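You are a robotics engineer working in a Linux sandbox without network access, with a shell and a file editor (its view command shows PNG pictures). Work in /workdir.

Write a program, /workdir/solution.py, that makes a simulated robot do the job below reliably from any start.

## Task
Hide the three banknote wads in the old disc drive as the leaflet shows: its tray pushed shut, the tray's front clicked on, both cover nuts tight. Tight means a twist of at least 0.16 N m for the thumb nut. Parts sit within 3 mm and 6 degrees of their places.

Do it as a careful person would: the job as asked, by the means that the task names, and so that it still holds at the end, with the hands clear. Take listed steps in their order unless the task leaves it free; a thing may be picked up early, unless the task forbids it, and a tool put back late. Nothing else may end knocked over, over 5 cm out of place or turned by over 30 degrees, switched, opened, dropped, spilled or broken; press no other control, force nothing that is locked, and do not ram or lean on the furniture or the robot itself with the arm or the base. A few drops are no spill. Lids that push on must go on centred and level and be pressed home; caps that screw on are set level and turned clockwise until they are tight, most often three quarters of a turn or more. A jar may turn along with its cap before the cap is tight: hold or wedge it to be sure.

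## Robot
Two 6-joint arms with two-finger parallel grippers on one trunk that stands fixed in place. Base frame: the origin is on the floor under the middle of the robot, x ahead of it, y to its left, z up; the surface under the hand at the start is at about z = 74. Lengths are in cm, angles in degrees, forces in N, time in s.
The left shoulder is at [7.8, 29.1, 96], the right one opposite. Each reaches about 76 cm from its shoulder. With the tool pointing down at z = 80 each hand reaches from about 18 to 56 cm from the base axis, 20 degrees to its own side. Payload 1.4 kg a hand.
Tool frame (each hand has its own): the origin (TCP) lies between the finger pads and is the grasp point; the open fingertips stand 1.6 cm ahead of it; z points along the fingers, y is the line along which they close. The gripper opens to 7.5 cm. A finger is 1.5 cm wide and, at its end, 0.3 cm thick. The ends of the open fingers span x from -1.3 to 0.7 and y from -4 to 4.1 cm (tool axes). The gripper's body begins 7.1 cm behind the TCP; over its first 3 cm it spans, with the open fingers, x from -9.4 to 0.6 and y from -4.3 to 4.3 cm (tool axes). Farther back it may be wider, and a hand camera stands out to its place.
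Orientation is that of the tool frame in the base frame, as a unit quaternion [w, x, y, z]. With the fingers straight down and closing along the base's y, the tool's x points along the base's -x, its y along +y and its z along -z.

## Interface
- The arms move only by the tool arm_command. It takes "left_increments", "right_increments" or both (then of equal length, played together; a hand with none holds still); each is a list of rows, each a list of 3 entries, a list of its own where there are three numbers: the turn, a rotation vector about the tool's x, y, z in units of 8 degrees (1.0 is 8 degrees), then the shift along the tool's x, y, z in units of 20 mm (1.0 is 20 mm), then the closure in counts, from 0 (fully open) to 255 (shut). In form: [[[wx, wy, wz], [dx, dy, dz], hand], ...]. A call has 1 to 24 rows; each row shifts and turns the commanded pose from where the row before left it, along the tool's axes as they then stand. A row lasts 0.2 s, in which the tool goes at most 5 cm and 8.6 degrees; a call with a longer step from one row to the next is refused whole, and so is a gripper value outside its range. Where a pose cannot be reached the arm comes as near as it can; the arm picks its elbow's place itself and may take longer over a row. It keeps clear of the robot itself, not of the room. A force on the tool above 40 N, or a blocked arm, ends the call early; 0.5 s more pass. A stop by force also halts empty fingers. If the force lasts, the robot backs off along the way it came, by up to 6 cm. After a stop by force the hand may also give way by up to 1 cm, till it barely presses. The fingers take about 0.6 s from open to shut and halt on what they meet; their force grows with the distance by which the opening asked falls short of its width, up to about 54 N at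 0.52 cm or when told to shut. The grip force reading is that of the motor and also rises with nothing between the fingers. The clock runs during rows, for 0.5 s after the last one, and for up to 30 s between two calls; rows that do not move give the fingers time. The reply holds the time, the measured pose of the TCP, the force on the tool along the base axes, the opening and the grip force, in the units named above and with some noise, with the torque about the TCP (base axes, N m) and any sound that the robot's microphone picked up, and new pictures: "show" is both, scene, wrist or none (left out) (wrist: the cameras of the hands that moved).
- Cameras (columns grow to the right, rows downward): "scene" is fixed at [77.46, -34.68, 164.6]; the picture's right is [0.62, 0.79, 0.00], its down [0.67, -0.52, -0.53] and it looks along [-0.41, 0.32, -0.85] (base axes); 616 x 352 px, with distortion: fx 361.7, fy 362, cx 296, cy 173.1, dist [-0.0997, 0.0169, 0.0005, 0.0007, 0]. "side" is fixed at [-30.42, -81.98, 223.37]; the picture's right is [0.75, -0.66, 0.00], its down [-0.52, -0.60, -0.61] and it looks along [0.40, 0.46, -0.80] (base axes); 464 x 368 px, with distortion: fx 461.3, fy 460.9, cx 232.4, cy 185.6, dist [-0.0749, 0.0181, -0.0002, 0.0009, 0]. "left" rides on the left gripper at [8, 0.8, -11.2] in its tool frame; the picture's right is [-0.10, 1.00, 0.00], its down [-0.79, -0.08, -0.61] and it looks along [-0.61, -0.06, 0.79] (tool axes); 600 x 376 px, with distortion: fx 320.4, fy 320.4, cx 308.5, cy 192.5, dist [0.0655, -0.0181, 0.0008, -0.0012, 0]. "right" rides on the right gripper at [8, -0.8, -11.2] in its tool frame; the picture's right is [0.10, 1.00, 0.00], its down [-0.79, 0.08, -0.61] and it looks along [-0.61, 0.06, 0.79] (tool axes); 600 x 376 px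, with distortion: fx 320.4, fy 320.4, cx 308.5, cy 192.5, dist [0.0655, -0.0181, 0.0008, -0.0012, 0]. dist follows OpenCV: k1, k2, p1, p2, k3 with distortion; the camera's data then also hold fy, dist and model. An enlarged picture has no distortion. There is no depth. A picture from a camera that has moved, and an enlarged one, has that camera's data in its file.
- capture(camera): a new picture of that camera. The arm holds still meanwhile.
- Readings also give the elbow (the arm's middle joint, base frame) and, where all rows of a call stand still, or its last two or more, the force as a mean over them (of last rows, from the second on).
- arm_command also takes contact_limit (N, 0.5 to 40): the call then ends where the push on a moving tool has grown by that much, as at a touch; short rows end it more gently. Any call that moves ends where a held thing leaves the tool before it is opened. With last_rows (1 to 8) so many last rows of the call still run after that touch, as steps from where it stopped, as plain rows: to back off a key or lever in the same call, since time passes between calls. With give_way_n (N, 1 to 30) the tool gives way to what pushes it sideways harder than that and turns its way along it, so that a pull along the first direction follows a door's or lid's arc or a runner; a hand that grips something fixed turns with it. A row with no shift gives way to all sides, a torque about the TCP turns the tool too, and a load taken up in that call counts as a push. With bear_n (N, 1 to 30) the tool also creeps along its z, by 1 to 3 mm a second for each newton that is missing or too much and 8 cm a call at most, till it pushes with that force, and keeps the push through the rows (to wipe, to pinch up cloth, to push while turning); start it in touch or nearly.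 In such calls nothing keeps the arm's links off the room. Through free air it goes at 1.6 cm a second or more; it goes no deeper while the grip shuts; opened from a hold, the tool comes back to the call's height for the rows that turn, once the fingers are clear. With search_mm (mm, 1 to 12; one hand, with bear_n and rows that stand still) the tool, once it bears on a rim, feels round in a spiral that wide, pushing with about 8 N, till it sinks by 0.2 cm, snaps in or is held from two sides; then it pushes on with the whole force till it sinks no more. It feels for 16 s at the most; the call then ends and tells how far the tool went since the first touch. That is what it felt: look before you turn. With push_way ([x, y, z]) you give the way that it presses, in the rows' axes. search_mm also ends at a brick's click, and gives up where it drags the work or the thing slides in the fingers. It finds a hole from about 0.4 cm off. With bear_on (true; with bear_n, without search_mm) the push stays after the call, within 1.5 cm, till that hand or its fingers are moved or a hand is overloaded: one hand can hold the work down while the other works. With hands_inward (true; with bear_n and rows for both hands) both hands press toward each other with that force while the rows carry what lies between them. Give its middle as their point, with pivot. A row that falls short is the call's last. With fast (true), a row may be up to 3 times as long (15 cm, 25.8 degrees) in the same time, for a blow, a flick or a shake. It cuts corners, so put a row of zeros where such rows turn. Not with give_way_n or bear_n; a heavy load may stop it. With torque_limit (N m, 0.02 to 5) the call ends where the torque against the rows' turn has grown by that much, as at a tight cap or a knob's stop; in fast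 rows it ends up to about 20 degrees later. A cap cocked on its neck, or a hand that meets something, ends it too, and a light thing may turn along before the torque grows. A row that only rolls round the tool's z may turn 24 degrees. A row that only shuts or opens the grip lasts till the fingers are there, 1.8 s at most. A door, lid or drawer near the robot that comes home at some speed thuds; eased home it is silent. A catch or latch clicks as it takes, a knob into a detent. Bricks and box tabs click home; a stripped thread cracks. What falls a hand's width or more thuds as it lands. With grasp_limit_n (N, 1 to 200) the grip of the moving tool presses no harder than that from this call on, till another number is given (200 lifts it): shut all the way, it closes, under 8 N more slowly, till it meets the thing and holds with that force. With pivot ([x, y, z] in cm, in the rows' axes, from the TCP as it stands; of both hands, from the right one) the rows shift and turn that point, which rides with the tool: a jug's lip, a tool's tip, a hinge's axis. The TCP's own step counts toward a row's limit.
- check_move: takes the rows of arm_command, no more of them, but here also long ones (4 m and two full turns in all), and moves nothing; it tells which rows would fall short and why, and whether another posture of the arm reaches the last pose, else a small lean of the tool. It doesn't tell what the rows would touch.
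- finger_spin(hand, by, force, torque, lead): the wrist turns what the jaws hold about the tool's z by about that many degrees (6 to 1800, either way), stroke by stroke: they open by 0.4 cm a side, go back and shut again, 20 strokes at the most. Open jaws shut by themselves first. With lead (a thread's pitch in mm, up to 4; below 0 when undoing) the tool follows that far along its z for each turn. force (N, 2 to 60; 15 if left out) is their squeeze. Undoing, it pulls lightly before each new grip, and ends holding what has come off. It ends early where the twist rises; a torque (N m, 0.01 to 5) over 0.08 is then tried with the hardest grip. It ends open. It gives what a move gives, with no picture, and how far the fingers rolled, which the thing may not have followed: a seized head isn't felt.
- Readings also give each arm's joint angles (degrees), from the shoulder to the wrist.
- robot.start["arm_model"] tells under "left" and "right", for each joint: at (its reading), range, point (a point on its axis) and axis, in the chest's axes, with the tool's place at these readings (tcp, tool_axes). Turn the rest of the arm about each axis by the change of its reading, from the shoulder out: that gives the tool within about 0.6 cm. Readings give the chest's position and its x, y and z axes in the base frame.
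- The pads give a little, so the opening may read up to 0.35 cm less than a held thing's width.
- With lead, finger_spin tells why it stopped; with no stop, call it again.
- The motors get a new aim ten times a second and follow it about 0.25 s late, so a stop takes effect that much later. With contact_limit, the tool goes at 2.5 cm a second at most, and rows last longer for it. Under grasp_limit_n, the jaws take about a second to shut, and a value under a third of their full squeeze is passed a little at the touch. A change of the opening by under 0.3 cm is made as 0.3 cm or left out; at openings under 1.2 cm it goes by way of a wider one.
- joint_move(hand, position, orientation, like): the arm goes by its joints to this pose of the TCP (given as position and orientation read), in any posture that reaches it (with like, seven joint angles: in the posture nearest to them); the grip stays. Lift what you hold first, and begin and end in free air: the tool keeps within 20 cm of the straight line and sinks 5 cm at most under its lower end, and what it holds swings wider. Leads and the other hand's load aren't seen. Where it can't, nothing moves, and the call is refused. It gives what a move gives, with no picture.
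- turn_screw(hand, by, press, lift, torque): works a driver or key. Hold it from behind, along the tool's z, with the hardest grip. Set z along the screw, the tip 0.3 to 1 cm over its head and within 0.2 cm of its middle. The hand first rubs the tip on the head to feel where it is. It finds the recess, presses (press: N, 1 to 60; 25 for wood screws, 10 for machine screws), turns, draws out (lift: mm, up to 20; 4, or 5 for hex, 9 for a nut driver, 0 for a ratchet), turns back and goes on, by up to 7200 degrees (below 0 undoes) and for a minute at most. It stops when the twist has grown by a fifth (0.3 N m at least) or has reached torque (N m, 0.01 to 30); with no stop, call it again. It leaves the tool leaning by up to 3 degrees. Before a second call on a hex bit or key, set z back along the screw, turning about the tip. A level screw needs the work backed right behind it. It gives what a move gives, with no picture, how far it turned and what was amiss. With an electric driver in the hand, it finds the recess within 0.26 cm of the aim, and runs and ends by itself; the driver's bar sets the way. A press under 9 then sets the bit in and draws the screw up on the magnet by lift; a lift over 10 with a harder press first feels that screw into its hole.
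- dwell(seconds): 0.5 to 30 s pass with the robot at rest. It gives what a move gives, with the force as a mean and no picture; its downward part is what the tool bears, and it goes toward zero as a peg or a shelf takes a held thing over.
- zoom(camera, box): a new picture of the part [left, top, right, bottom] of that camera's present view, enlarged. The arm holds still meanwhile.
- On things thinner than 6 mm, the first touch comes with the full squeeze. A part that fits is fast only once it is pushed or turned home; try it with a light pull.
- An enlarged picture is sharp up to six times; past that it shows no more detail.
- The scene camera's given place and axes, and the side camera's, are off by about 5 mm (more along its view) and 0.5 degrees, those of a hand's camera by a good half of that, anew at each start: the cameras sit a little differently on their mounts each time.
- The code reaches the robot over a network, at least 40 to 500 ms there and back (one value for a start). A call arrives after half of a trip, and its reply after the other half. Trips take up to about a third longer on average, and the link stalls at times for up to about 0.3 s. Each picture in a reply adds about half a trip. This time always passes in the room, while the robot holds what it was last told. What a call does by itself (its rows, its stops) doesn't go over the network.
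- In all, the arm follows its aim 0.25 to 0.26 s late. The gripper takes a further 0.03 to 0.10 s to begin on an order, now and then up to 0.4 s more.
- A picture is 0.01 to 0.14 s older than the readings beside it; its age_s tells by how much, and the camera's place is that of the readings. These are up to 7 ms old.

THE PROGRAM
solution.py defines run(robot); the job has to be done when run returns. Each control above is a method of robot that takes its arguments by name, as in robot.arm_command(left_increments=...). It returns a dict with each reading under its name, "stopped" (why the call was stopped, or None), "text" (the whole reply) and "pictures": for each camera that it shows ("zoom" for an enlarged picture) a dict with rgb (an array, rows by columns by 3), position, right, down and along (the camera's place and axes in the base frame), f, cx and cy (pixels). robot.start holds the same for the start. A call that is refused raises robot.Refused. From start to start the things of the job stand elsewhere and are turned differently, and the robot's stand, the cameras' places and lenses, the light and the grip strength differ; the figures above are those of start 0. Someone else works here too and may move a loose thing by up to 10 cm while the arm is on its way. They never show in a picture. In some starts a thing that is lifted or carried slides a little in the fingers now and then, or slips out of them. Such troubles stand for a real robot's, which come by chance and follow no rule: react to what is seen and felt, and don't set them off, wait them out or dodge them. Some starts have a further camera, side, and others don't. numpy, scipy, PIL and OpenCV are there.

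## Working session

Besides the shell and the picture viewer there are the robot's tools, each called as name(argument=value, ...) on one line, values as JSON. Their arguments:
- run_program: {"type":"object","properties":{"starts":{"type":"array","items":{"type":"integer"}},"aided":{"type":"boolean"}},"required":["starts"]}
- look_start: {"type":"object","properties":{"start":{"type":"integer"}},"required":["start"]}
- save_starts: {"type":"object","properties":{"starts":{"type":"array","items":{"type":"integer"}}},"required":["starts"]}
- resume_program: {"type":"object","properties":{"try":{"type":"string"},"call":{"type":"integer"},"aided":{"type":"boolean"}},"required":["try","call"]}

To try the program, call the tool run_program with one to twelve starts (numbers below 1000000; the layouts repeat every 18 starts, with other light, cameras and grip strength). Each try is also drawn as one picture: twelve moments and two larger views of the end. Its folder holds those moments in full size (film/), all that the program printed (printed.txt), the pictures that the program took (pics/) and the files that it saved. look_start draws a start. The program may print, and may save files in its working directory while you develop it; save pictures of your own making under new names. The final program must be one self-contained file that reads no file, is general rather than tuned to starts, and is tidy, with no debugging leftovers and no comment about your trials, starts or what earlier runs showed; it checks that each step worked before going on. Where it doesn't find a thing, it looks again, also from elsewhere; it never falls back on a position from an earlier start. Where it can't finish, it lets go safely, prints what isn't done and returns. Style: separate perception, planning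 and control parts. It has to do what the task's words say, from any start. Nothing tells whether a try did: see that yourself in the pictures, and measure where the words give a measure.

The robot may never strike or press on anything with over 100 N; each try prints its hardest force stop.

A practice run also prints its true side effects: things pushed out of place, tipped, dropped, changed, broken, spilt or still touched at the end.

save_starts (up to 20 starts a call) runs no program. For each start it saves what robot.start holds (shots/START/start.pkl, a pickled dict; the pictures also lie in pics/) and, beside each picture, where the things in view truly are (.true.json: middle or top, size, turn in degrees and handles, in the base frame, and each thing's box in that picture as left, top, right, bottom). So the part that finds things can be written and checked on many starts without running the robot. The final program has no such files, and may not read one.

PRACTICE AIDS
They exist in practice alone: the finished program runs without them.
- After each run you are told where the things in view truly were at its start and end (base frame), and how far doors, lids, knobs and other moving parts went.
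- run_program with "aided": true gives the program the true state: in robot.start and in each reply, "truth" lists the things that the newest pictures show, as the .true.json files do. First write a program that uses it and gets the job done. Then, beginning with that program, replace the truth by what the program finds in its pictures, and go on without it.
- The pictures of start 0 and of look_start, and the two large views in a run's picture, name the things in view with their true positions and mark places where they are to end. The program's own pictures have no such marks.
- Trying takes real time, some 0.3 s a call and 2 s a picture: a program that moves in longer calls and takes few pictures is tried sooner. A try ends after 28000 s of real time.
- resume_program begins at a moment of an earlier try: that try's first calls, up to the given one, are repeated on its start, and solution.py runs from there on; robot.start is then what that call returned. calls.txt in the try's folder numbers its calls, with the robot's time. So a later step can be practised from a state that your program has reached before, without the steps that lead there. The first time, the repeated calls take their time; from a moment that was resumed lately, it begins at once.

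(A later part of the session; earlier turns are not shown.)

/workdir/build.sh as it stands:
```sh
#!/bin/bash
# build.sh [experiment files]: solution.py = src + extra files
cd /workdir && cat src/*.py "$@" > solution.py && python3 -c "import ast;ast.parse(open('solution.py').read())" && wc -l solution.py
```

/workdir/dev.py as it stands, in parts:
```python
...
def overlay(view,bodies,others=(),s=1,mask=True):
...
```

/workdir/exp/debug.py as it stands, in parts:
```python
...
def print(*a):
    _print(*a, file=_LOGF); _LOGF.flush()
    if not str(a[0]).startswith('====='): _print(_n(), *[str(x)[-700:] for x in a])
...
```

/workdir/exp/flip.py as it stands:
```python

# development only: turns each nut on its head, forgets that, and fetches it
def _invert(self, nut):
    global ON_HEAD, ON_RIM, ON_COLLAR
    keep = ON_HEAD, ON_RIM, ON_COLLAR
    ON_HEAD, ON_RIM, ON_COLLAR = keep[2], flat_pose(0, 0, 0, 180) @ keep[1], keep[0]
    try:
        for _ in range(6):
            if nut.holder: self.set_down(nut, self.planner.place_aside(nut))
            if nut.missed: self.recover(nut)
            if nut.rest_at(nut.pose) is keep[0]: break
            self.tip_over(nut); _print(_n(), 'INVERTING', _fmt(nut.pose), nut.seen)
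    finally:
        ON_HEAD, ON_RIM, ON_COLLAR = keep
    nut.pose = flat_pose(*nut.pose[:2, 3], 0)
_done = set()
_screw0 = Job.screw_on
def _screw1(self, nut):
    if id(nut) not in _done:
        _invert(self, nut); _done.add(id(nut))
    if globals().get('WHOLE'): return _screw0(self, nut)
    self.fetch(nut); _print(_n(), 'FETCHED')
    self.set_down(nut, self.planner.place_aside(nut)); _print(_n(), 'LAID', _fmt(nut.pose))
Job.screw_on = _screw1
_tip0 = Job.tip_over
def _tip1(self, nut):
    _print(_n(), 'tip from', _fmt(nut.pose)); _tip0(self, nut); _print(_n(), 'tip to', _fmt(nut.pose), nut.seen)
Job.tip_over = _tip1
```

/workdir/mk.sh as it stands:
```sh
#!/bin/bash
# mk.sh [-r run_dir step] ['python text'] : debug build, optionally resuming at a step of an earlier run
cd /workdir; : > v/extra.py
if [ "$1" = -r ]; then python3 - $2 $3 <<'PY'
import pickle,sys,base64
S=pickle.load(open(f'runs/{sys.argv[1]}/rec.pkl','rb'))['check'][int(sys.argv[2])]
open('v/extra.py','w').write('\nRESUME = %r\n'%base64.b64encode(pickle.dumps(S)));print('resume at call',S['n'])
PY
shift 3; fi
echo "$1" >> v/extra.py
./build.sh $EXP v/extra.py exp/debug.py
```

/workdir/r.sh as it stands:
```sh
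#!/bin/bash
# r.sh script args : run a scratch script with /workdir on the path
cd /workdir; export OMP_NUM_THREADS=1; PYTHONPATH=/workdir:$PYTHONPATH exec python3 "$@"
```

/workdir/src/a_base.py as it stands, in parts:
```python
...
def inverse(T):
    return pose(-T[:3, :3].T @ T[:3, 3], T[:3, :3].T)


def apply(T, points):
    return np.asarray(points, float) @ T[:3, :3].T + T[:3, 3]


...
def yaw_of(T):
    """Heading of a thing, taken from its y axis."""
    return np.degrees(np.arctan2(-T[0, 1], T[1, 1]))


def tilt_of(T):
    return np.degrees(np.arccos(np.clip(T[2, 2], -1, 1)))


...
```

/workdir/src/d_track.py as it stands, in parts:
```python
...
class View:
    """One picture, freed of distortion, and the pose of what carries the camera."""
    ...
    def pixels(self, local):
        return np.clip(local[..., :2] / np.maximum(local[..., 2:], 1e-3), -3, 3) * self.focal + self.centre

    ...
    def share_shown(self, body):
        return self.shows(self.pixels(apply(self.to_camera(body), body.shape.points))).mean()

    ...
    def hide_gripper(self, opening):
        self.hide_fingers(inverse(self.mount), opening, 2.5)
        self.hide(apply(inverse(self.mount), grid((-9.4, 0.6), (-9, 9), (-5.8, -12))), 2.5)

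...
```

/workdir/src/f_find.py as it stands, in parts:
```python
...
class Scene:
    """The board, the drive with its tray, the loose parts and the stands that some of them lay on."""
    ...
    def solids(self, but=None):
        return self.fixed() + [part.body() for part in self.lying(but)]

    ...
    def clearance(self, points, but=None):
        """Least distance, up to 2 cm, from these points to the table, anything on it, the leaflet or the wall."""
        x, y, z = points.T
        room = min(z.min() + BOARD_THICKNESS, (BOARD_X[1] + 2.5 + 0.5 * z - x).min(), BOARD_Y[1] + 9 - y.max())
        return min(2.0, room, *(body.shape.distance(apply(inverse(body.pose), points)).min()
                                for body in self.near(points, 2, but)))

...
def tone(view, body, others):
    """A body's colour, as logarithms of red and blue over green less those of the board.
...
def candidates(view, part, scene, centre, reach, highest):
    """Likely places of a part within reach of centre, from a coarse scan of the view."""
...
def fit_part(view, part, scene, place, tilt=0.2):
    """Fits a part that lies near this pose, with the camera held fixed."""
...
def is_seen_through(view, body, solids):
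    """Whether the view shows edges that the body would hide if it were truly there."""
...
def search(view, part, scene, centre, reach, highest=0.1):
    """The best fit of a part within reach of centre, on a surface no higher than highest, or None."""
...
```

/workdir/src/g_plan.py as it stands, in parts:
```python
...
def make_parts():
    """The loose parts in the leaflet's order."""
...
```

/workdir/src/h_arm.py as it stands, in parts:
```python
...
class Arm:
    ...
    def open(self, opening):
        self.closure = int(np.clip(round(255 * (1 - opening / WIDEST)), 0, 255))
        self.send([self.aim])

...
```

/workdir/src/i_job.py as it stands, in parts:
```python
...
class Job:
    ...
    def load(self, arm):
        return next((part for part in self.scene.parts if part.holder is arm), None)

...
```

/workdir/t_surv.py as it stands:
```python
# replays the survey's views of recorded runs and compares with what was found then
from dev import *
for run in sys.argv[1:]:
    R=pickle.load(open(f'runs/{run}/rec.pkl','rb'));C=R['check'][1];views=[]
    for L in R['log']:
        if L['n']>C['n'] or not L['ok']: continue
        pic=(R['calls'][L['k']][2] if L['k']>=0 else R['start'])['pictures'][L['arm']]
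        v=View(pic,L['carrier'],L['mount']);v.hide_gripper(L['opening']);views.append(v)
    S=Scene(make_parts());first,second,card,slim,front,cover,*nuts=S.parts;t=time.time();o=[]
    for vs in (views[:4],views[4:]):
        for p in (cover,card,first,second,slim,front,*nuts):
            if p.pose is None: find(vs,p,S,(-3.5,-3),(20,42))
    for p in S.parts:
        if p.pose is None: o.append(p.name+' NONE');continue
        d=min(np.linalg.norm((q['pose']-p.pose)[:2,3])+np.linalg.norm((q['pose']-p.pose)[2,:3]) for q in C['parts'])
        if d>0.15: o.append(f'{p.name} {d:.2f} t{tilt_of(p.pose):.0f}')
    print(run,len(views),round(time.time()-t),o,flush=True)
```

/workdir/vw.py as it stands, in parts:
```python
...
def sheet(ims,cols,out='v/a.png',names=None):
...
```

```bash
cd /workdir && sed -i "s/if L\['k'\]>=0 else R\['start'\])\['pictures'\]\[L\['arm'\]\]/if L['k']>=0 and R['calls'][L['k']][0]=='arm_command' else R['start'])['pictures'][L['arm']]/" t_surv.py; (./r.sh t_surv.py $(cd runs; ls -d 042_start10[2-9] 042_start110) > v/o1.txt 2>&1 &  ./r.sh t_surv.py $(cd runs; ls -d 042_start11[1-3] 043_start11[4-9]) > v/o2.txt 2>&1; wait); cat v/o1.txt v/o2.txt
```

```text
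Still running in the background as job /tmp/bash_jobs.1000/cd22a3ad82b4 (pid 17032).
```

```bash
cd /workdir && cat v/o1.txt v/o2.txt
```

```text
042_start102 4 75 []
042_start103 6 72 []
042_start104 6 67 []
042_start105 4 79 []
042_start106 4 82 []
042_start107 6 79 []
042_start108 4 75 []
042_start109 4 73 []
042_start110 4 75 []
042_start111 4 86 ['circuit card NONE']
042_start112 4 65 []
042_start113 4 72 []
043_start114 4 74 []
043_start115 4 76 []
043_start116 4 85 []
043_start117 4 81 []
043_start118 6 76 []
043_start119 4 80 []
```

```bash
cd /workdir && cat > v/p4.py <<'EOF'
from dev import *
R=pickle.load(open('runs/042_start111/rec.pkl','rb'));C=R['check'][1]
f=lambda T:f'[{T[0,3]:.2f} {T[1,3]:.2f} {T[2,3]:.2f} y{yaw_of(T):.1f} t{tilt_of(T):.1f}]'
print(f(C['parts'][2]['pose']))
for L in R['log']:
    if L['n']>C['n'] or L['arm']=='left': continue
    pic=(R['calls'][L['k']][2] if L['k']>=0 and R['calls'][L['k']][0]=='arm_command' else R['start'])['pictures'][L['arm']]
    v=View(pic,L['carrier'],L['mount']);v.hide_gripper(L['opening']);S=Scene(make_parts());w=S.parts[2];S.parts[5].pose=C['parts'][5]['pose']
    for T in candidates(v,w,S,np.array((-3.5,-3)),(20,42),.1):
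        b=fit_part(v,w,S,T@w.rests[0]);print(L['n'],f(b.pose),'%.2f %.0f'%(b.match,b.seen),'%.2f'%v.share_shown(b))
    b=search(v,w,S,np.array((-3.5,-3)),(20,42));print(b and f(b.pose))
EOF
./r.sh v/p4.py; grep -n "find (" runs/042_start111/log.txt | head -12 | cut -c1-180
```

```text
[3.97 -33.61 0.65 y-1.5 t0.0]
1 [3.87 -33.54 0.64 y1.6 t0.0] 0.73 70 0.67
1 [4.03 -33.55 0.60 y144.2 t0.0] 0.28 66 0.61
1 [6.10 -36.00 0.60 y90.1 t0.0] 0.41 73 0.72
1 [3.98 -33.54 0.62 y47.6 t0.0] 0.32 53 0.64
1 [4.02 -33.55 0.61 y113.3 t0.0] 0.27 69 0.62
1 [1.74 -38.11 0.61 y91.4 t0.0] 0.19 104 0.89
None
5 [3.88 -33.54 0.64 y-1.2 t0.0] 0.54 71 0.50
5 [6.61 -29.08 0.58 y64.6 t0.0] 0.22 61 0.74
5 [-4.50 11.46 0.58 y38.0 t0.0] 0.18 42 0.66
5 [6.55 -29.11 0.57 y104.7 t0.0] 0.21 68 0.69
5 [6.41 -29.25 0.57 y174.2 t0.0] 0.21 51 0.65
5 [6.46 -29.10 0.57 y18.5 t0.0] 0.21 56 0.65
None
13:   5    find (View View View View) cover Scene (-3.50 -3) (20 42) -> True (0) ('[2.02 25.12 -0.01 y-0.2 t0.1]', array([ 0.24, -0.2 ], dtype=float32))
14:   5    find (View View View View) circuit card Scene (-3.50 -3) (20 42) -> True (0) ('[3.97 -33.61 0.65 y-1.5 t0.0]', array([-0.33, -0.47], dtype=float32))
15:   5    find (View View View View) thick wad Scene (-3.50 -3) (20 42) -> True (0) ('[-11.89 32.10 -0.00 y-14.4 t0.0]', array([ 0.1 , -0.53], dtype=float32))
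16:   5    find (View View View View) thick wad Scene (-3.50 -3) (20 42) -> True (0) ('[-11.32 21.35 0.00 y-98.9 t0.0]', array([ 0.12, -0.54], dtype=float32))
17:   5    find (View View View View) slim wad Scene (-3.50 -3) (20 42) -> True (0) ('[-11.06 -32.99 0.64 y-0.1 t0.0]', array([ 0.23, -0.5 ], dtype=float32))
18:   5    find (View View View View) tray front Scene (-3.50 -3) (20 42) -> True (0) ('[-14.20 -0.04 0.76 y180.0 t0.0]', array([ 0.09, -0.4 ], dtype=float32))
19:   5    find (View View View View) thumb nut Scene (-3.50 -3) (20 42) -> True (0) ('[-14.06 -13.50 -0.00 y-0.0 t0.0]', array([ 0.39, -1.39], dtype=float32))
20:   5    find (View View View View) thumb nut Scene (-3.50 -3) (20 42) -> True (0) ('[-13.36 -20.28 -0.00 y0.0 t0.0]', array([ 0.38, -1.4 ], dtype=float32))
176: 197          find (View) tray front Scene [-14.2   -0.03] 12 5.50 -> False (0) ('[-14.20 -0.03 0.76 y179.9 t0.0]', array([ 0.09, -0.4 ], dtype=float32))
182: 200          find (View) tray front Scene (-14.20 -0.03) (14 21) 5.50 -> True (0) ('[-10.54 7.76 0.77 y-178.9 t0.0]', array([ 0.09, -0.4 ], dtype=float32))
198: 210          find (View) tray front Scene [-10.34   7.74] 12 5.50 -> False (0) ('[-10.34 7.74 0.76 y-179.5 t0.0]', array([ 0.09, -0.4 ], dtype=float32))
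204: 214          find (View) tray front Scene (-10.34 7.74) (14 21) 5.50 -> True (0) ('[-10.53 7.73 0.77 y-178.9 t0.0]', array([ 0.09, -0.4 ], dtype=float32))
```

```bash
cd /workdir && SRC=old/src_ctx16a ./r.sh v/p4.py | grep -v "^[15] "; SRC=old/src_ctx15a ./r.sh v/p4.py | grep -v "^[15] "; cat > v/p5.py <<'EOF'
from dev import *
R=pickle.load(open('runs/042_start111/rec.pkl','rb'));C=R['check'][1];ims=[]
for L in R['log']:
    if L['n']>C['n'] or L['arm']=='left': continue
    pic=(R['calls'][L['k']][2] if L['k']>=0 and R['calls'][L['k']][0]=='arm_command' else R['start'])['pictures'][L['arm']]
    v=View(pic,L['carrier'],L['mount']);v.hide_gripper(L['opening']);S=Scene(make_parts());w=S.parts[2];S.parts[5].pose=C['parts'][5]['pose']
    b=fit_part(v,w,S,C['parts'][2]['pose']);so=S.solids(w)
    print(b.match,b.seen,v.share_shown(b),tone(v,b,so),is_seen_through(v,b,so),S.clearance(apply(b.pose,w.shape.points),w));ims.append(overlay(v,[b]))
sheet(ims,2)
EOF
./r.sh v/p5.py
```

```text
[3.97 -33.61 0.65 y-1.5 t0.0]
None
None
[3.97 -33.61 0.65 y-1.5 t0.0]
None
None
0.738455887551969 69.90146852006835 0.6672535211267606 [-0.39 -0.53] True 0.6865859154118834
0.5377251998520898 70.77541528885047 0.5 [-0.43 -0.59] False 0.672163771630914
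```

View /workdir/v/a.png

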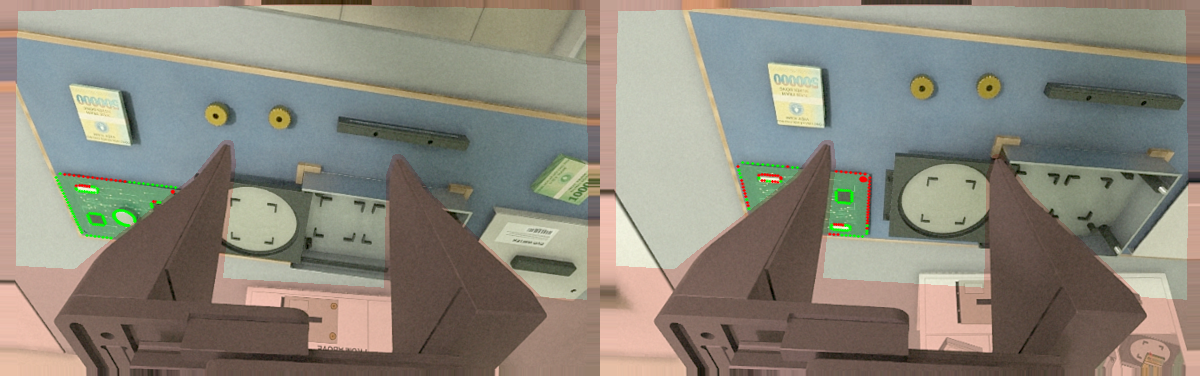

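```bash
cd /workdir && EXP=exp/flip.py ./mk.sh 'WHOLE=1'
```

```text
2525 solution.py
```

run_program(starts=[110,121,122,124])

```text
start 110: the program ran to its end; ended at 2041 s after 1184 calls; force stops 0; side effects: none; picture: runs/046_start110/film.png
truly, at the start (base frame, cm): green banknote wad middle [36.3, 25.0, 75.3], turned -73.0 degrees; green banknote wad middle [34.2, 15.5, 75.3], turned 95.0 degrees; dummy circuit card middle [52.3, -40.5, 76.1], turned -90.0 degrees; slim banknote wad middle [37.3, -40.0, 75.8], turned -90.0 degrees; drive cover middle [50.3, 18.1, 76.1], turned -90.0 degrees; tray front middle [34.2, -7.0, 75.6], turned 180.0 degrees; thumb nut middle [34.3, -20.5, 75.5], turned -90.0 degrees; thumb nut middle [34.3, -26.5, 75.5], turned -90.0 degrees; old drive tray middle [48.3, -22.8, 78.0], slid to 12.5 (shut 0.0, open 12.5); blue parts board middle [44.8, -10.0, 74.8], turned -90.0 degrees; old disc drive middle [48.3, -7.0, 77.3], turned -90.0 degrees; disc drive leaflet middle [71.8, -13.1, 87.3], turned -91.0 degrees
truly, at the end (base frame, cm): green banknote wad middle [48.3, -4.3, 75.6], turned -91.0 degrees; green banknote wad middle [48.3, -11.3, 75.6], turned -90.0 degrees; dummy circuit card middle [48.4, -7.6, 76.9], turned -90.0 degrees; slim banknote wad middle [48.3, -10.0, 78.1], turned -91.0 degrees; drive cover middle [48.3, -6.9, 79.1], turned -90.0 degrees; tray front middle [48.3, -17.7, 78.3], turned -90.0 degrees; thumb nut middle [43.2, 1.8, 79.9], turned 137.0 degrees; thumb nut middle [53.6, 1.7, 79.9], turned 84.0 degrees; old drive tray middle [48.3, -10.3, 78.0], slid to 0.0 (shut 0.0, open 12.5)
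truly, parts that move: old drive tray slides from 0 (shut) to 125 (open) mm: 125 at the start, -0 to 125 on the way, 0 at the end
360 snap
435 tip from [-14.10 -13.55 -0.03 y0.0 t0.0]
464 tip to [-14.62 -0.56 1.14 y-89.4 t90.0] True
464 INVERTING [-14.62 -0.56 1.14 y-89.4 t90.0] True
464 tip from [-14.62 -0.56 1.14 y-89.4 t90.0]
494 tip to [3.05 -15.23 1.47 y90.0 t180.0] True
494 INVERTING [3.05 -15.23 1.47 y90.0 t180.0] True
499 tip from [3.03 -15.09 1.47 y-0.0 t180.0]
532 tip to [-14.79 -2.32 1.14 y89.7 t90.0] True
532 tip from [-14.79 -2.32 1.14 y89.7 t90.0]
560 tip to [-11.18 5.01 0.01 y-0.0 t0.0] True
583 Starting over: stopped in row 5 (left hand): the held thing left the tool; the commanded pose is now the measured one
594 tip from [-14.50 6.52 1.47 y-0.0 t180.0]
608 Starting over: stopped in row 1 (left hand): the held thing left the tool; the commanded pose is now the measured one
612 tip from [-5.59 29.63 1.16 y62.8 t90.0]
642 tip to [-11.01 13.26 -0.00 y-60.0 t0.0] True
823 tip from [-14.06 -19.55 -0.02 y-0.0 t0.0]
852 tip to [-6.66 -21.29 1.15 y120.0 t90.0] True
852 INVERTING [-6.66 -21.29 1.15 y120.0 t90.0] True
852 tip from [-6.66 -21.29 1.15 y120.0 t90.0]
882 tip to [-3.01 -17.06 1.49 y30.0 t180.0] True
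882 INVERTING [-3.01 -17.06 1.49 y30.0 t180.0] True
886 tip from [-2.94 -16.96 1.47 y-0.0 t180.0]
914 tip to [-13.77 10.13 1.16 y61.2 t90.0] True
914 tip from [-13.77 10.13 1.16 y61.2 t90.0]
946 tip to [3.07 27.22 0.00 y-90.0 t0.0] True
1184 end 1184 cpu 249 MB 343

start 121: the program ran to its end; ended at 2100 s after 1144 calls; force stops 0; side effects: none; picture: runs/046_start121/film.png
truly, at the start (base frame, cm): green banknote wad middle [38.7, 35.1, 75.3], turned 30.0 degrees; green banknote wad middle [38.8, 23.1, 75.3], turned -10.0 degrees; dummy circuit card middle [57.3, -30.5, 76.1], turned -90.0 degrees; slim banknote wad middle [42.3, -30.0, 75.8], turned -90.0 degrees; drive cover middle [55.3, 28.2, 76.1], turned -90.0 degrees; tray front middle [39.1, 3.0, 75.6], turned -180.0 degrees; thumb nut middle [39.3, -10.5, 75.5], turned -90.0 degrees; thumb nut middle [37.8, -18.1, 75.5], turned 55.0 degrees; old disc drive middle [53.3, 3.0, 77.3], turned -90.0 degrees; blue parts board middle [49.8, 0.0, 74.8], turned -90.0 degrees; old drive tray middle [53.3, -12.8, 78.0], slid to 12.5 (shut 0.0, open 12.5)
truly, at the end (base frame, cm): green banknote wad middle [53.4, 5.7, 75.6], turned -90.0 degrees; green banknote wad middle [53.3, -1.4, 75.6], turned -90.0 degrees; dummy circuit card middle [53.4, 2.5, 76.9], turned -90.0 degrees; slim banknote wad middle [53.3, 0.0, 78.1], turned -90.0 degrees; drive cover middle [53.4, 3.2, 79.1], turned -90.0 degrees; tray front middle [53.3, -7.7, 78.3], turned -90.0 degrees; thumb nut middle [48.2, 11.7, 79.9], turned -107.0 degrees; thumb nut middle [58.6, 11.7, 79.9], turned 47.0 degrees
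truly, parts that move: old drive tray slides from 0 (shut) to 125 (open) mm: 125 at the start, -0 to 125 on the way, 0 at the end
349 snap
394 tip from [-13.99 -13.59 -0.03 y-0.0 t0.0]
421 tip to [-8.65 -26.53 1.14 y-89.4 t90.0] True
421 INVERTING [-8.65 -26.53 1.14 y-89.4 t90.0] True
421 tip from [-8.65 -26.53 1.14 y-89.4 t90.0]
452 tip to [-14.92 4.93 1.48 y90.0 t180.0] True
452 INVERTING [-14.92 4.93 1.48 y90.0 t180.0] True
475 tip from [-11.64 13.13 1.47 y-0.0 t180.0]
506 tip to [-13.52 19.82 1.16 y60.2 t90.0] True
506 tip from [-13.52 19.82 1.16 y60.2 t90.0]
535 tip to [-3.10 30.63 -0.00 y90.0 t0.0] True
720 tip from [-15.53 -21.20 -0.01 y-0.0 t0.0]
752 tip to [-11.05 -26.52 1.14 y-90.3 t90.0] True
752 INVERTING [-11.05 -26.52 1.14 y-90.3 t90.0] True
752 tip from [-11.05 -26.52 1.14 y-90.3 t90.0]
780 tip to [-3.07 -17.05 1.48 y30.0 t180.0] True
780 INVERTING [-3.07 -17.05 1.48 y30.0 t180.0] True
786 tip from [-2.95 -16.96 1.47 y-0.0 t180.0]
817 tip to [-7.89 -19.97 1.15 y-57.2 t90.0] True
817 tip from [-7.89 -19.97 1.15 y-57.2 t90.0]
861 tip to [-3.04 -17.04 0.01 y30.0 t0.0] True
1144 end 1144 cpu 240 MB 380

start 122: the program ran to its end; ended at 2598 s after 1221 calls; force stops 0; side effects: none; picture: runs/046_start122/film.png
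truly, at the start (base frame, cm): green banknote wad middle [40.6, 33.5, 75.3], turned -90.0 degrees; green banknote wad middle [41.8, 22.5, 75.3], turned 52.0 degrees; dummy circuit card middle [57.3, -30.5, 76.1], turned -90.0 degrees; slim banknote wad middle [42.3, -30.0, 75.8], turned -90.0 degrees; drive cover middle [55.3, 28.1, 76.1], turned -90.0 degrees; tray front middle [39.8, 4.9, 75.4], turned -7.0 degrees; thumb nut middle [39.3, -10.5, 75.5], turned -90.0 degrees; thumb nut middle [40.4, -18.3, 75.5], turned -76.0 degrees; old disc drive middle [53.3, 3.0, 77.3], turned -90.0 degrees; blue parts board middle [49.8, 0.0, 74.8], turned -90.0 degrees; old drive tray middle [53.3, -12.8, 78.0], slid to 12.5 (shut 0.0, open 12.5)
truly, at the end (base frame, cm): green banknote wad middle [53.4, 5.6, 75.6], turned -90.0 degrees; green banknote wad middle [53.3, -1.4, 75.6], turned -91.0 degrees; dummy circuit card middle [53.4, 2.4, 76.9], turned -90.0 degrees; slim banknote wad middle [53.3, -0.1, 78.1], turned -91.0 degrees; drive cover middle [53.4, 3.2, 79.1], turned -90.0 degrees; tray front middle [53.3, -7.7, 78.3], turned -90.0 degrees; thumb nut middle [58.6, 11.7, 79.9], turned 53.0 degrees; thumb nut middle [48.2, 11.7, 79.9], turned -108.0 degrees
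truly, parts that move: old drive tray slides from 0 (shut) to 125 (open) mm: 125 at the start, -0 to 125 on the way, 0 at the end
90 Starting over: the thick wad has slid in the fingers
158 Starting over: stopped in row 6 (right hand): the held thing left the tool; the commanded pose is now the measured one
274 Starting over: stopped in row 4 (right hand): the held thing left the tool; the commanded pose is now the measured one
449 snap
524 tip from [-12.90 -21.32 0.01 y0.0 t0.1]
553 tip to [-10.79 -23.33 1.15 y121.4 t90.0] True
553 INVERTING [-10.79 -23.33 1.15 y121.4 t90.0] True
553 tip from [-10.79 -23.33 1.15 y121.4 t90.0]
580 tip to [-6.90 -19.25 1.48 y60.0 t180.0] True
580 INVERTING [-6.90 -19.25 1.48 y60.0 t180.0] True
590 tip from [-6.85 -19.20 1.47 y0.0 t180.0]
621 tip to [-11.82 -22.07 1.15 y-60.5 t90.0] True
621 tip from [-11.82 -22.07 1.15 y-60.5 t90.0]
651 tip to [-7.05 -19.35 -0.00 y60.0 t0.0] True
664 Starting over: stopped in row 23 (right hand): the held thing left the tool; the commanded pose is now the measured one
845 tip from [-14.01 -13.58 -0.01 y0.0 t0.1]
874 tip to [-10.75 -26.58 1.15 y-89.6 t90.0] True
874 INVERTING [-10.75 -26.58 1.15 y-89.6 t90.0] True
874 tip from [-10.75 -26.58 1.15 y-89.6 t90.0]
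888 Starting over: stopped in row 5 (right hand): the held thing left the tool; the commanded pose is now the measured one
892 tip from [-5.58 -26.45 1.16 y-87.3 t90.0]
921 tip to [-2.97 -17.07 1.48 y30.0 t180.0] True
921 INVERTING [-2.97 -17.07 1.48 y30.0 t180.0] True
925 tip from [-3.08 -16.91 1.60 y-0.0 t178.8]
957 tip to [-11.15 -28.41 1.15 y89.1 t90.0] True
957 tip from [-11.15 -28.41 1.15 y89.1 t90.0]
985 tip to [-13.23 1.15 0.00 y-0.0 t0.0] True
1221 end 1221 cpu 253 MB 391

start 124: the program ran to its end; ended at 2075 s after 1280 calls; force stops 0; side effects: none; picture: runs/046_start124/film.png
truly, at the start (base frame, cm): green banknote wad middle [40.6, 28.5, 75.3], turned -90.0 degrees; green banknote wad middle [40.6, 19.5, 75.3], turned -90.0 degrees; dummy circuit card middle [57.3, -35.5, 76.1], turned -90.0 degrees; slim banknote wad middle [42.3, -35.0, 75.8], turned -90.0 degrees; drive cover middle [55.3, 23.2, 76.1], turned -90.0 degrees; tray front middle [39.2, -2.0, 75.6], turned -180.0 degrees; thumb nut middle [39.3, -15.5, 75.5], turned -90.0 degrees; thumb nut middle [39.4, -20.4, 75.5], turned -93.0 degrees; blue parts board middle [49.8, -5.0, 74.8], turned -90.0 degrees; old drive tray middle [53.3, -17.8, 78.0], slid to 12.5 (shut 0.0, open 12.5); old disc drive middle [53.3, -2.0, 77.3], turned -90.0 degrees
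truly, at the end (base frame, cm): green banknote wad middle [53.3, 0.6, 75.6], turned -90.0 degrees; green banknote wad middle [53.3, -6.4, 75.6], turned -90.0 degrees; dummy circuit card middle [53.4, -2.7, 76.9], turned -90.0 degrees; slim banknote wad middle [53.4, -5.1, 78.1], turned -90.0 degrees; drive cover middle [53.4, -1.9, 79.1], turned -90.0 degrees; tray front middle [53.3, -12.7, 78.3], turned -90.0 degrees; thumb nut middle [58.6, 6.7, 79.9], turned -71.0 degrees; thumb nut middle [48.2, 6.7, 79.9], turned 57.0 degrees
truly, parts that move: old drive tray slides from 0 (shut) to 125 (open) mm: 125 at the start, -0 to 125 on the way, 0 at the end
364 snap
445 tip from [-13.94 -18.47 -0.01 y-0.0 t0.0]
460 Starting over: stopped in row 6 (right hand): the held thing left the tool; the commanded pose is now the measured one
466 tip from [-12.57 -22.00 1.47 y0.0 t180.0]
492 tip to [-11.13 -26.30 1.16 y89.2 t90.0] True
492 tip from [-11.13 -26.30 1.16 y89.2 t90.0]
521 tip to [-4.84 -18.92 0.03 y-0.0 t0.0] True
534 Starting over: stopped in row 1 (right hand): the held thing left the tool; the commanded pose is now the measured one
542 tip from [-6.55 -18.83 1.15 y1.1 t90.0]
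546 tip to [-5.35 -18.77 1.31 y0.3 t165.3] True
546 tip from [-5.35 -18.77 1.31 y0.3 t165.3]
560 Starting over: the hand does not get where it should be
561 tip from [-5.55 -18.74 1.20 y-0.2 t163.5]
588 tip to [-11.73 -21.46 1.15 y-59.9 t90.0] True
588 tip from [-11.73 -21.46 1.15 y-59.9 t90.0]
618 tip to [-14.87 -2.01 1.49 y0.0 t180.0] True
618 tip from [-14.87 -2.01 1.49 y0.0 t180.0]
649 tip to [-14.11 24.23 1.15 y30.0 t90.0] True
649 tip from [-14.11 24.23 1.15 y30.0 t90.0]
678 tip to [-12.97 20.75 0.01 y60.0 t0.0] True
847 tip from [-14.01 -13.55 -0.00 y0.0 t0.1]
877 tip to [-11.22 -26.47 1.16 y-92.0 t90.0] True
877 INVERTING [-11.22 -26.47 1.16 y-92.0 t90.0] True
877 tip from [-11.22 -26.47 1.16 y-92.0 t90.0]
906 tip to [-2.97 -21.13 1.48 y90.0 t180.0] True
906 INVERTING [-2.97 -21.13 1.48 y90.0 t180.0] True
915 tip from [-2.93 -21.10 1.47 y-0.0 t180.0]
945 tip to [-11.02 -28.28 1.15 y89.8 t90.0] True
945 tip from [-11.02 -28.28 1.15 y89.8 t90.0]
973 tip to [-2.91 -21.34 0.00 y90.0 t0.0] True
1280 end 1280 cpu 306 MB 405
```

```bash
cd /workdir && cat > t_endnuts.py <<'EOF'
# crops of both nuts from the last close looks of debug runs
from dev import *
ims=[];names=[]
for run in sys.argv[1:]:
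    R=pickle.load(open(f'runs/{run}/rec.pkl','rb'))
    for i in (6,7):
        Ls=[(L,T) for L in R['log'] for k,T,h,m,s in L['notes'] if k==i and not h and T[2,3]>4 and s>22]
        L,T=Ls[-1] if i==7 else [x for x in Ls if x[0]['n']<=R['check'][9]['n']][-1]
        v=View(R['calls'][L['k']][2]['pictures'][L['arm']],L['carrier'],L['mount'])
        x,y=v.pixels(apply(inverse(v.camera),T[:3,3]+(0,0,.8))).astype(int)
        ims.append(cv2.resize(np.pad(overlay(v,[],mask=False),((50,50),(50,50),(0,0)))[y:y+100,x:x+100],None,fx=2.2,fy=2.2,interpolation=cv2.INTER_CUBIC));names.append(f"{run.split('start')[1]} n{i} {L['n']}")
sheet(ims,8,names=names)
EOF
./r.sh t_endnuts.py 046_start110 046_start121 046_start122 046_start124 045_start121 045_start124 045_start115 045_start117; ls runs/046_start110 runs/046_start110/film | head -40
```

```text
runs/046_start110:
calls.txt
film
film.png
log.txt
pics
printed.txt
rec.pkl
solution.py

runs/046_start110/film:
00_0s.png
01_74s.png
02_129s.png
03_205s.png
04_314s.png
05_486s.png
06_679s.png
07_888s.png
08_1104s.png
09_1365s.png
10_1684s.png
11_2041s.png
```

View /workdir/v/a.png

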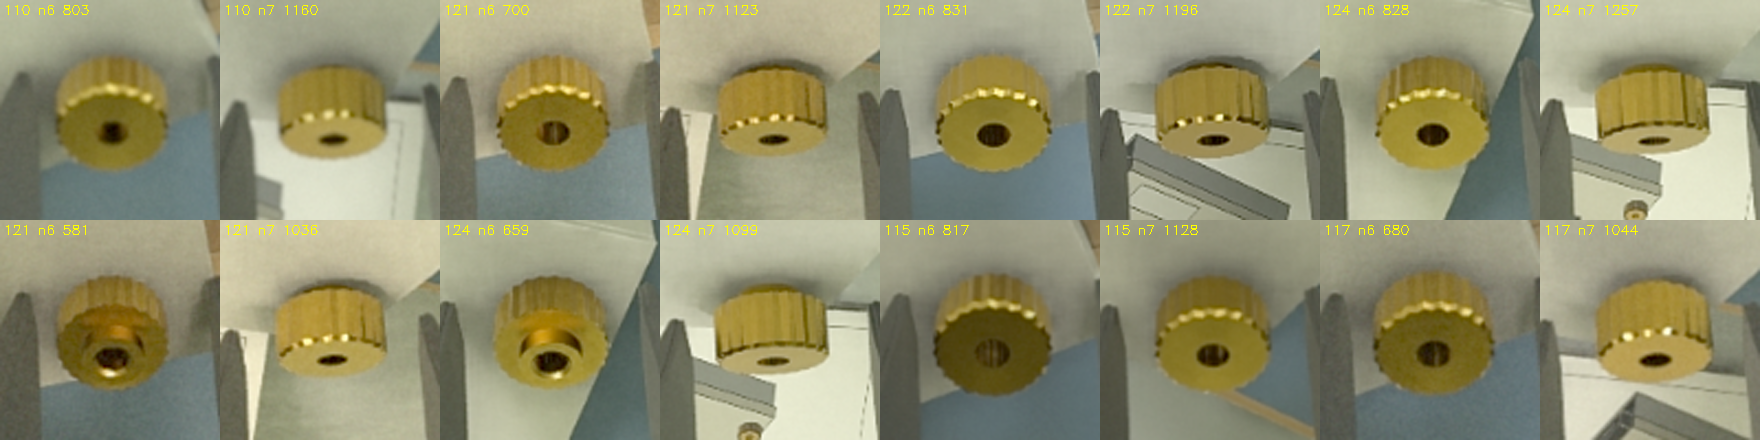

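```bash
cd /workdir && cp -r src old/src_ctx17b && ./build.sh; sed -n 1,40p solution.py; awk 'length>130' solution.py | wc -l; grep -n "open(\|pickle\|truth\|import " solution.py | grep -v "arm.open\|def open"; python3 -m pyflakes solution.py 2>&1 | head; grep -n "#" solution.py | grep -v "====" | cut -c1-150
```

```text
2386 solution.py
"""Hides three banknote wads in an old disc drive and closes it up, step by step as the leaflet shows.

Parts of this file: geometry, models, perception, planning, control, the job.
Lengths are in cm and angles in degrees. The world frame has its origin on the parts board under the middle of
the drive; y runs from the tray to the studs and z points up.
"""
import itertools

import cv2
import numpy as np
from scipy.spatial import ConvexHull
from scipy.spatial.transform import Rotation


# ======================================================================================================================
# Geometry
# ======================================================================================================================

UP = np.array([0.0, 0.0, 1.0])
DOWN = np.diag([-1.0, 1.0, -1.0])
SIDES = (-1, 1)
CORNERS = list(itertools.product(SIDES, SIDES))


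def turn(x=0.0, y=0.0, z=0.0):
    return cv2.Rodrigues(np.radians([x, y, z]).astype(float))[0]


def turn_vector(R):
    return np.degrees(Rotation.from_matrix(R).as_rotvec())


def pose(p=(0, 0, 0), R=None):
    T = np.eye(4)
    T[:3, 3] = p
    if R is not None:
        T[:3, :3] = R
    return T


2
7:import itertools
9:import cv2
10:import numpy as np
11:from scipy.spatial import ConvexHull
12:from scipy.spatial.transform import Rotation
python3.13: No module named pyflakes
16:# Geometry
127:# Models
290:# A finger in tool axes, with y counted outward from its pad: its outline seen from the hand's camera, and
291:# cross sections given as z, front x, back x and thickness.
392:# Perception
1269:# Planning
1274:BLINDING_PITCH = 35  # beyond this lean, a held cover hides the drive from the hand's camera
1582:# Control
1815:# The job
1901:    # Moving and looking
2017:    # Picking and putting
2179:    # The tray and its front
2282:    # The nuts
```

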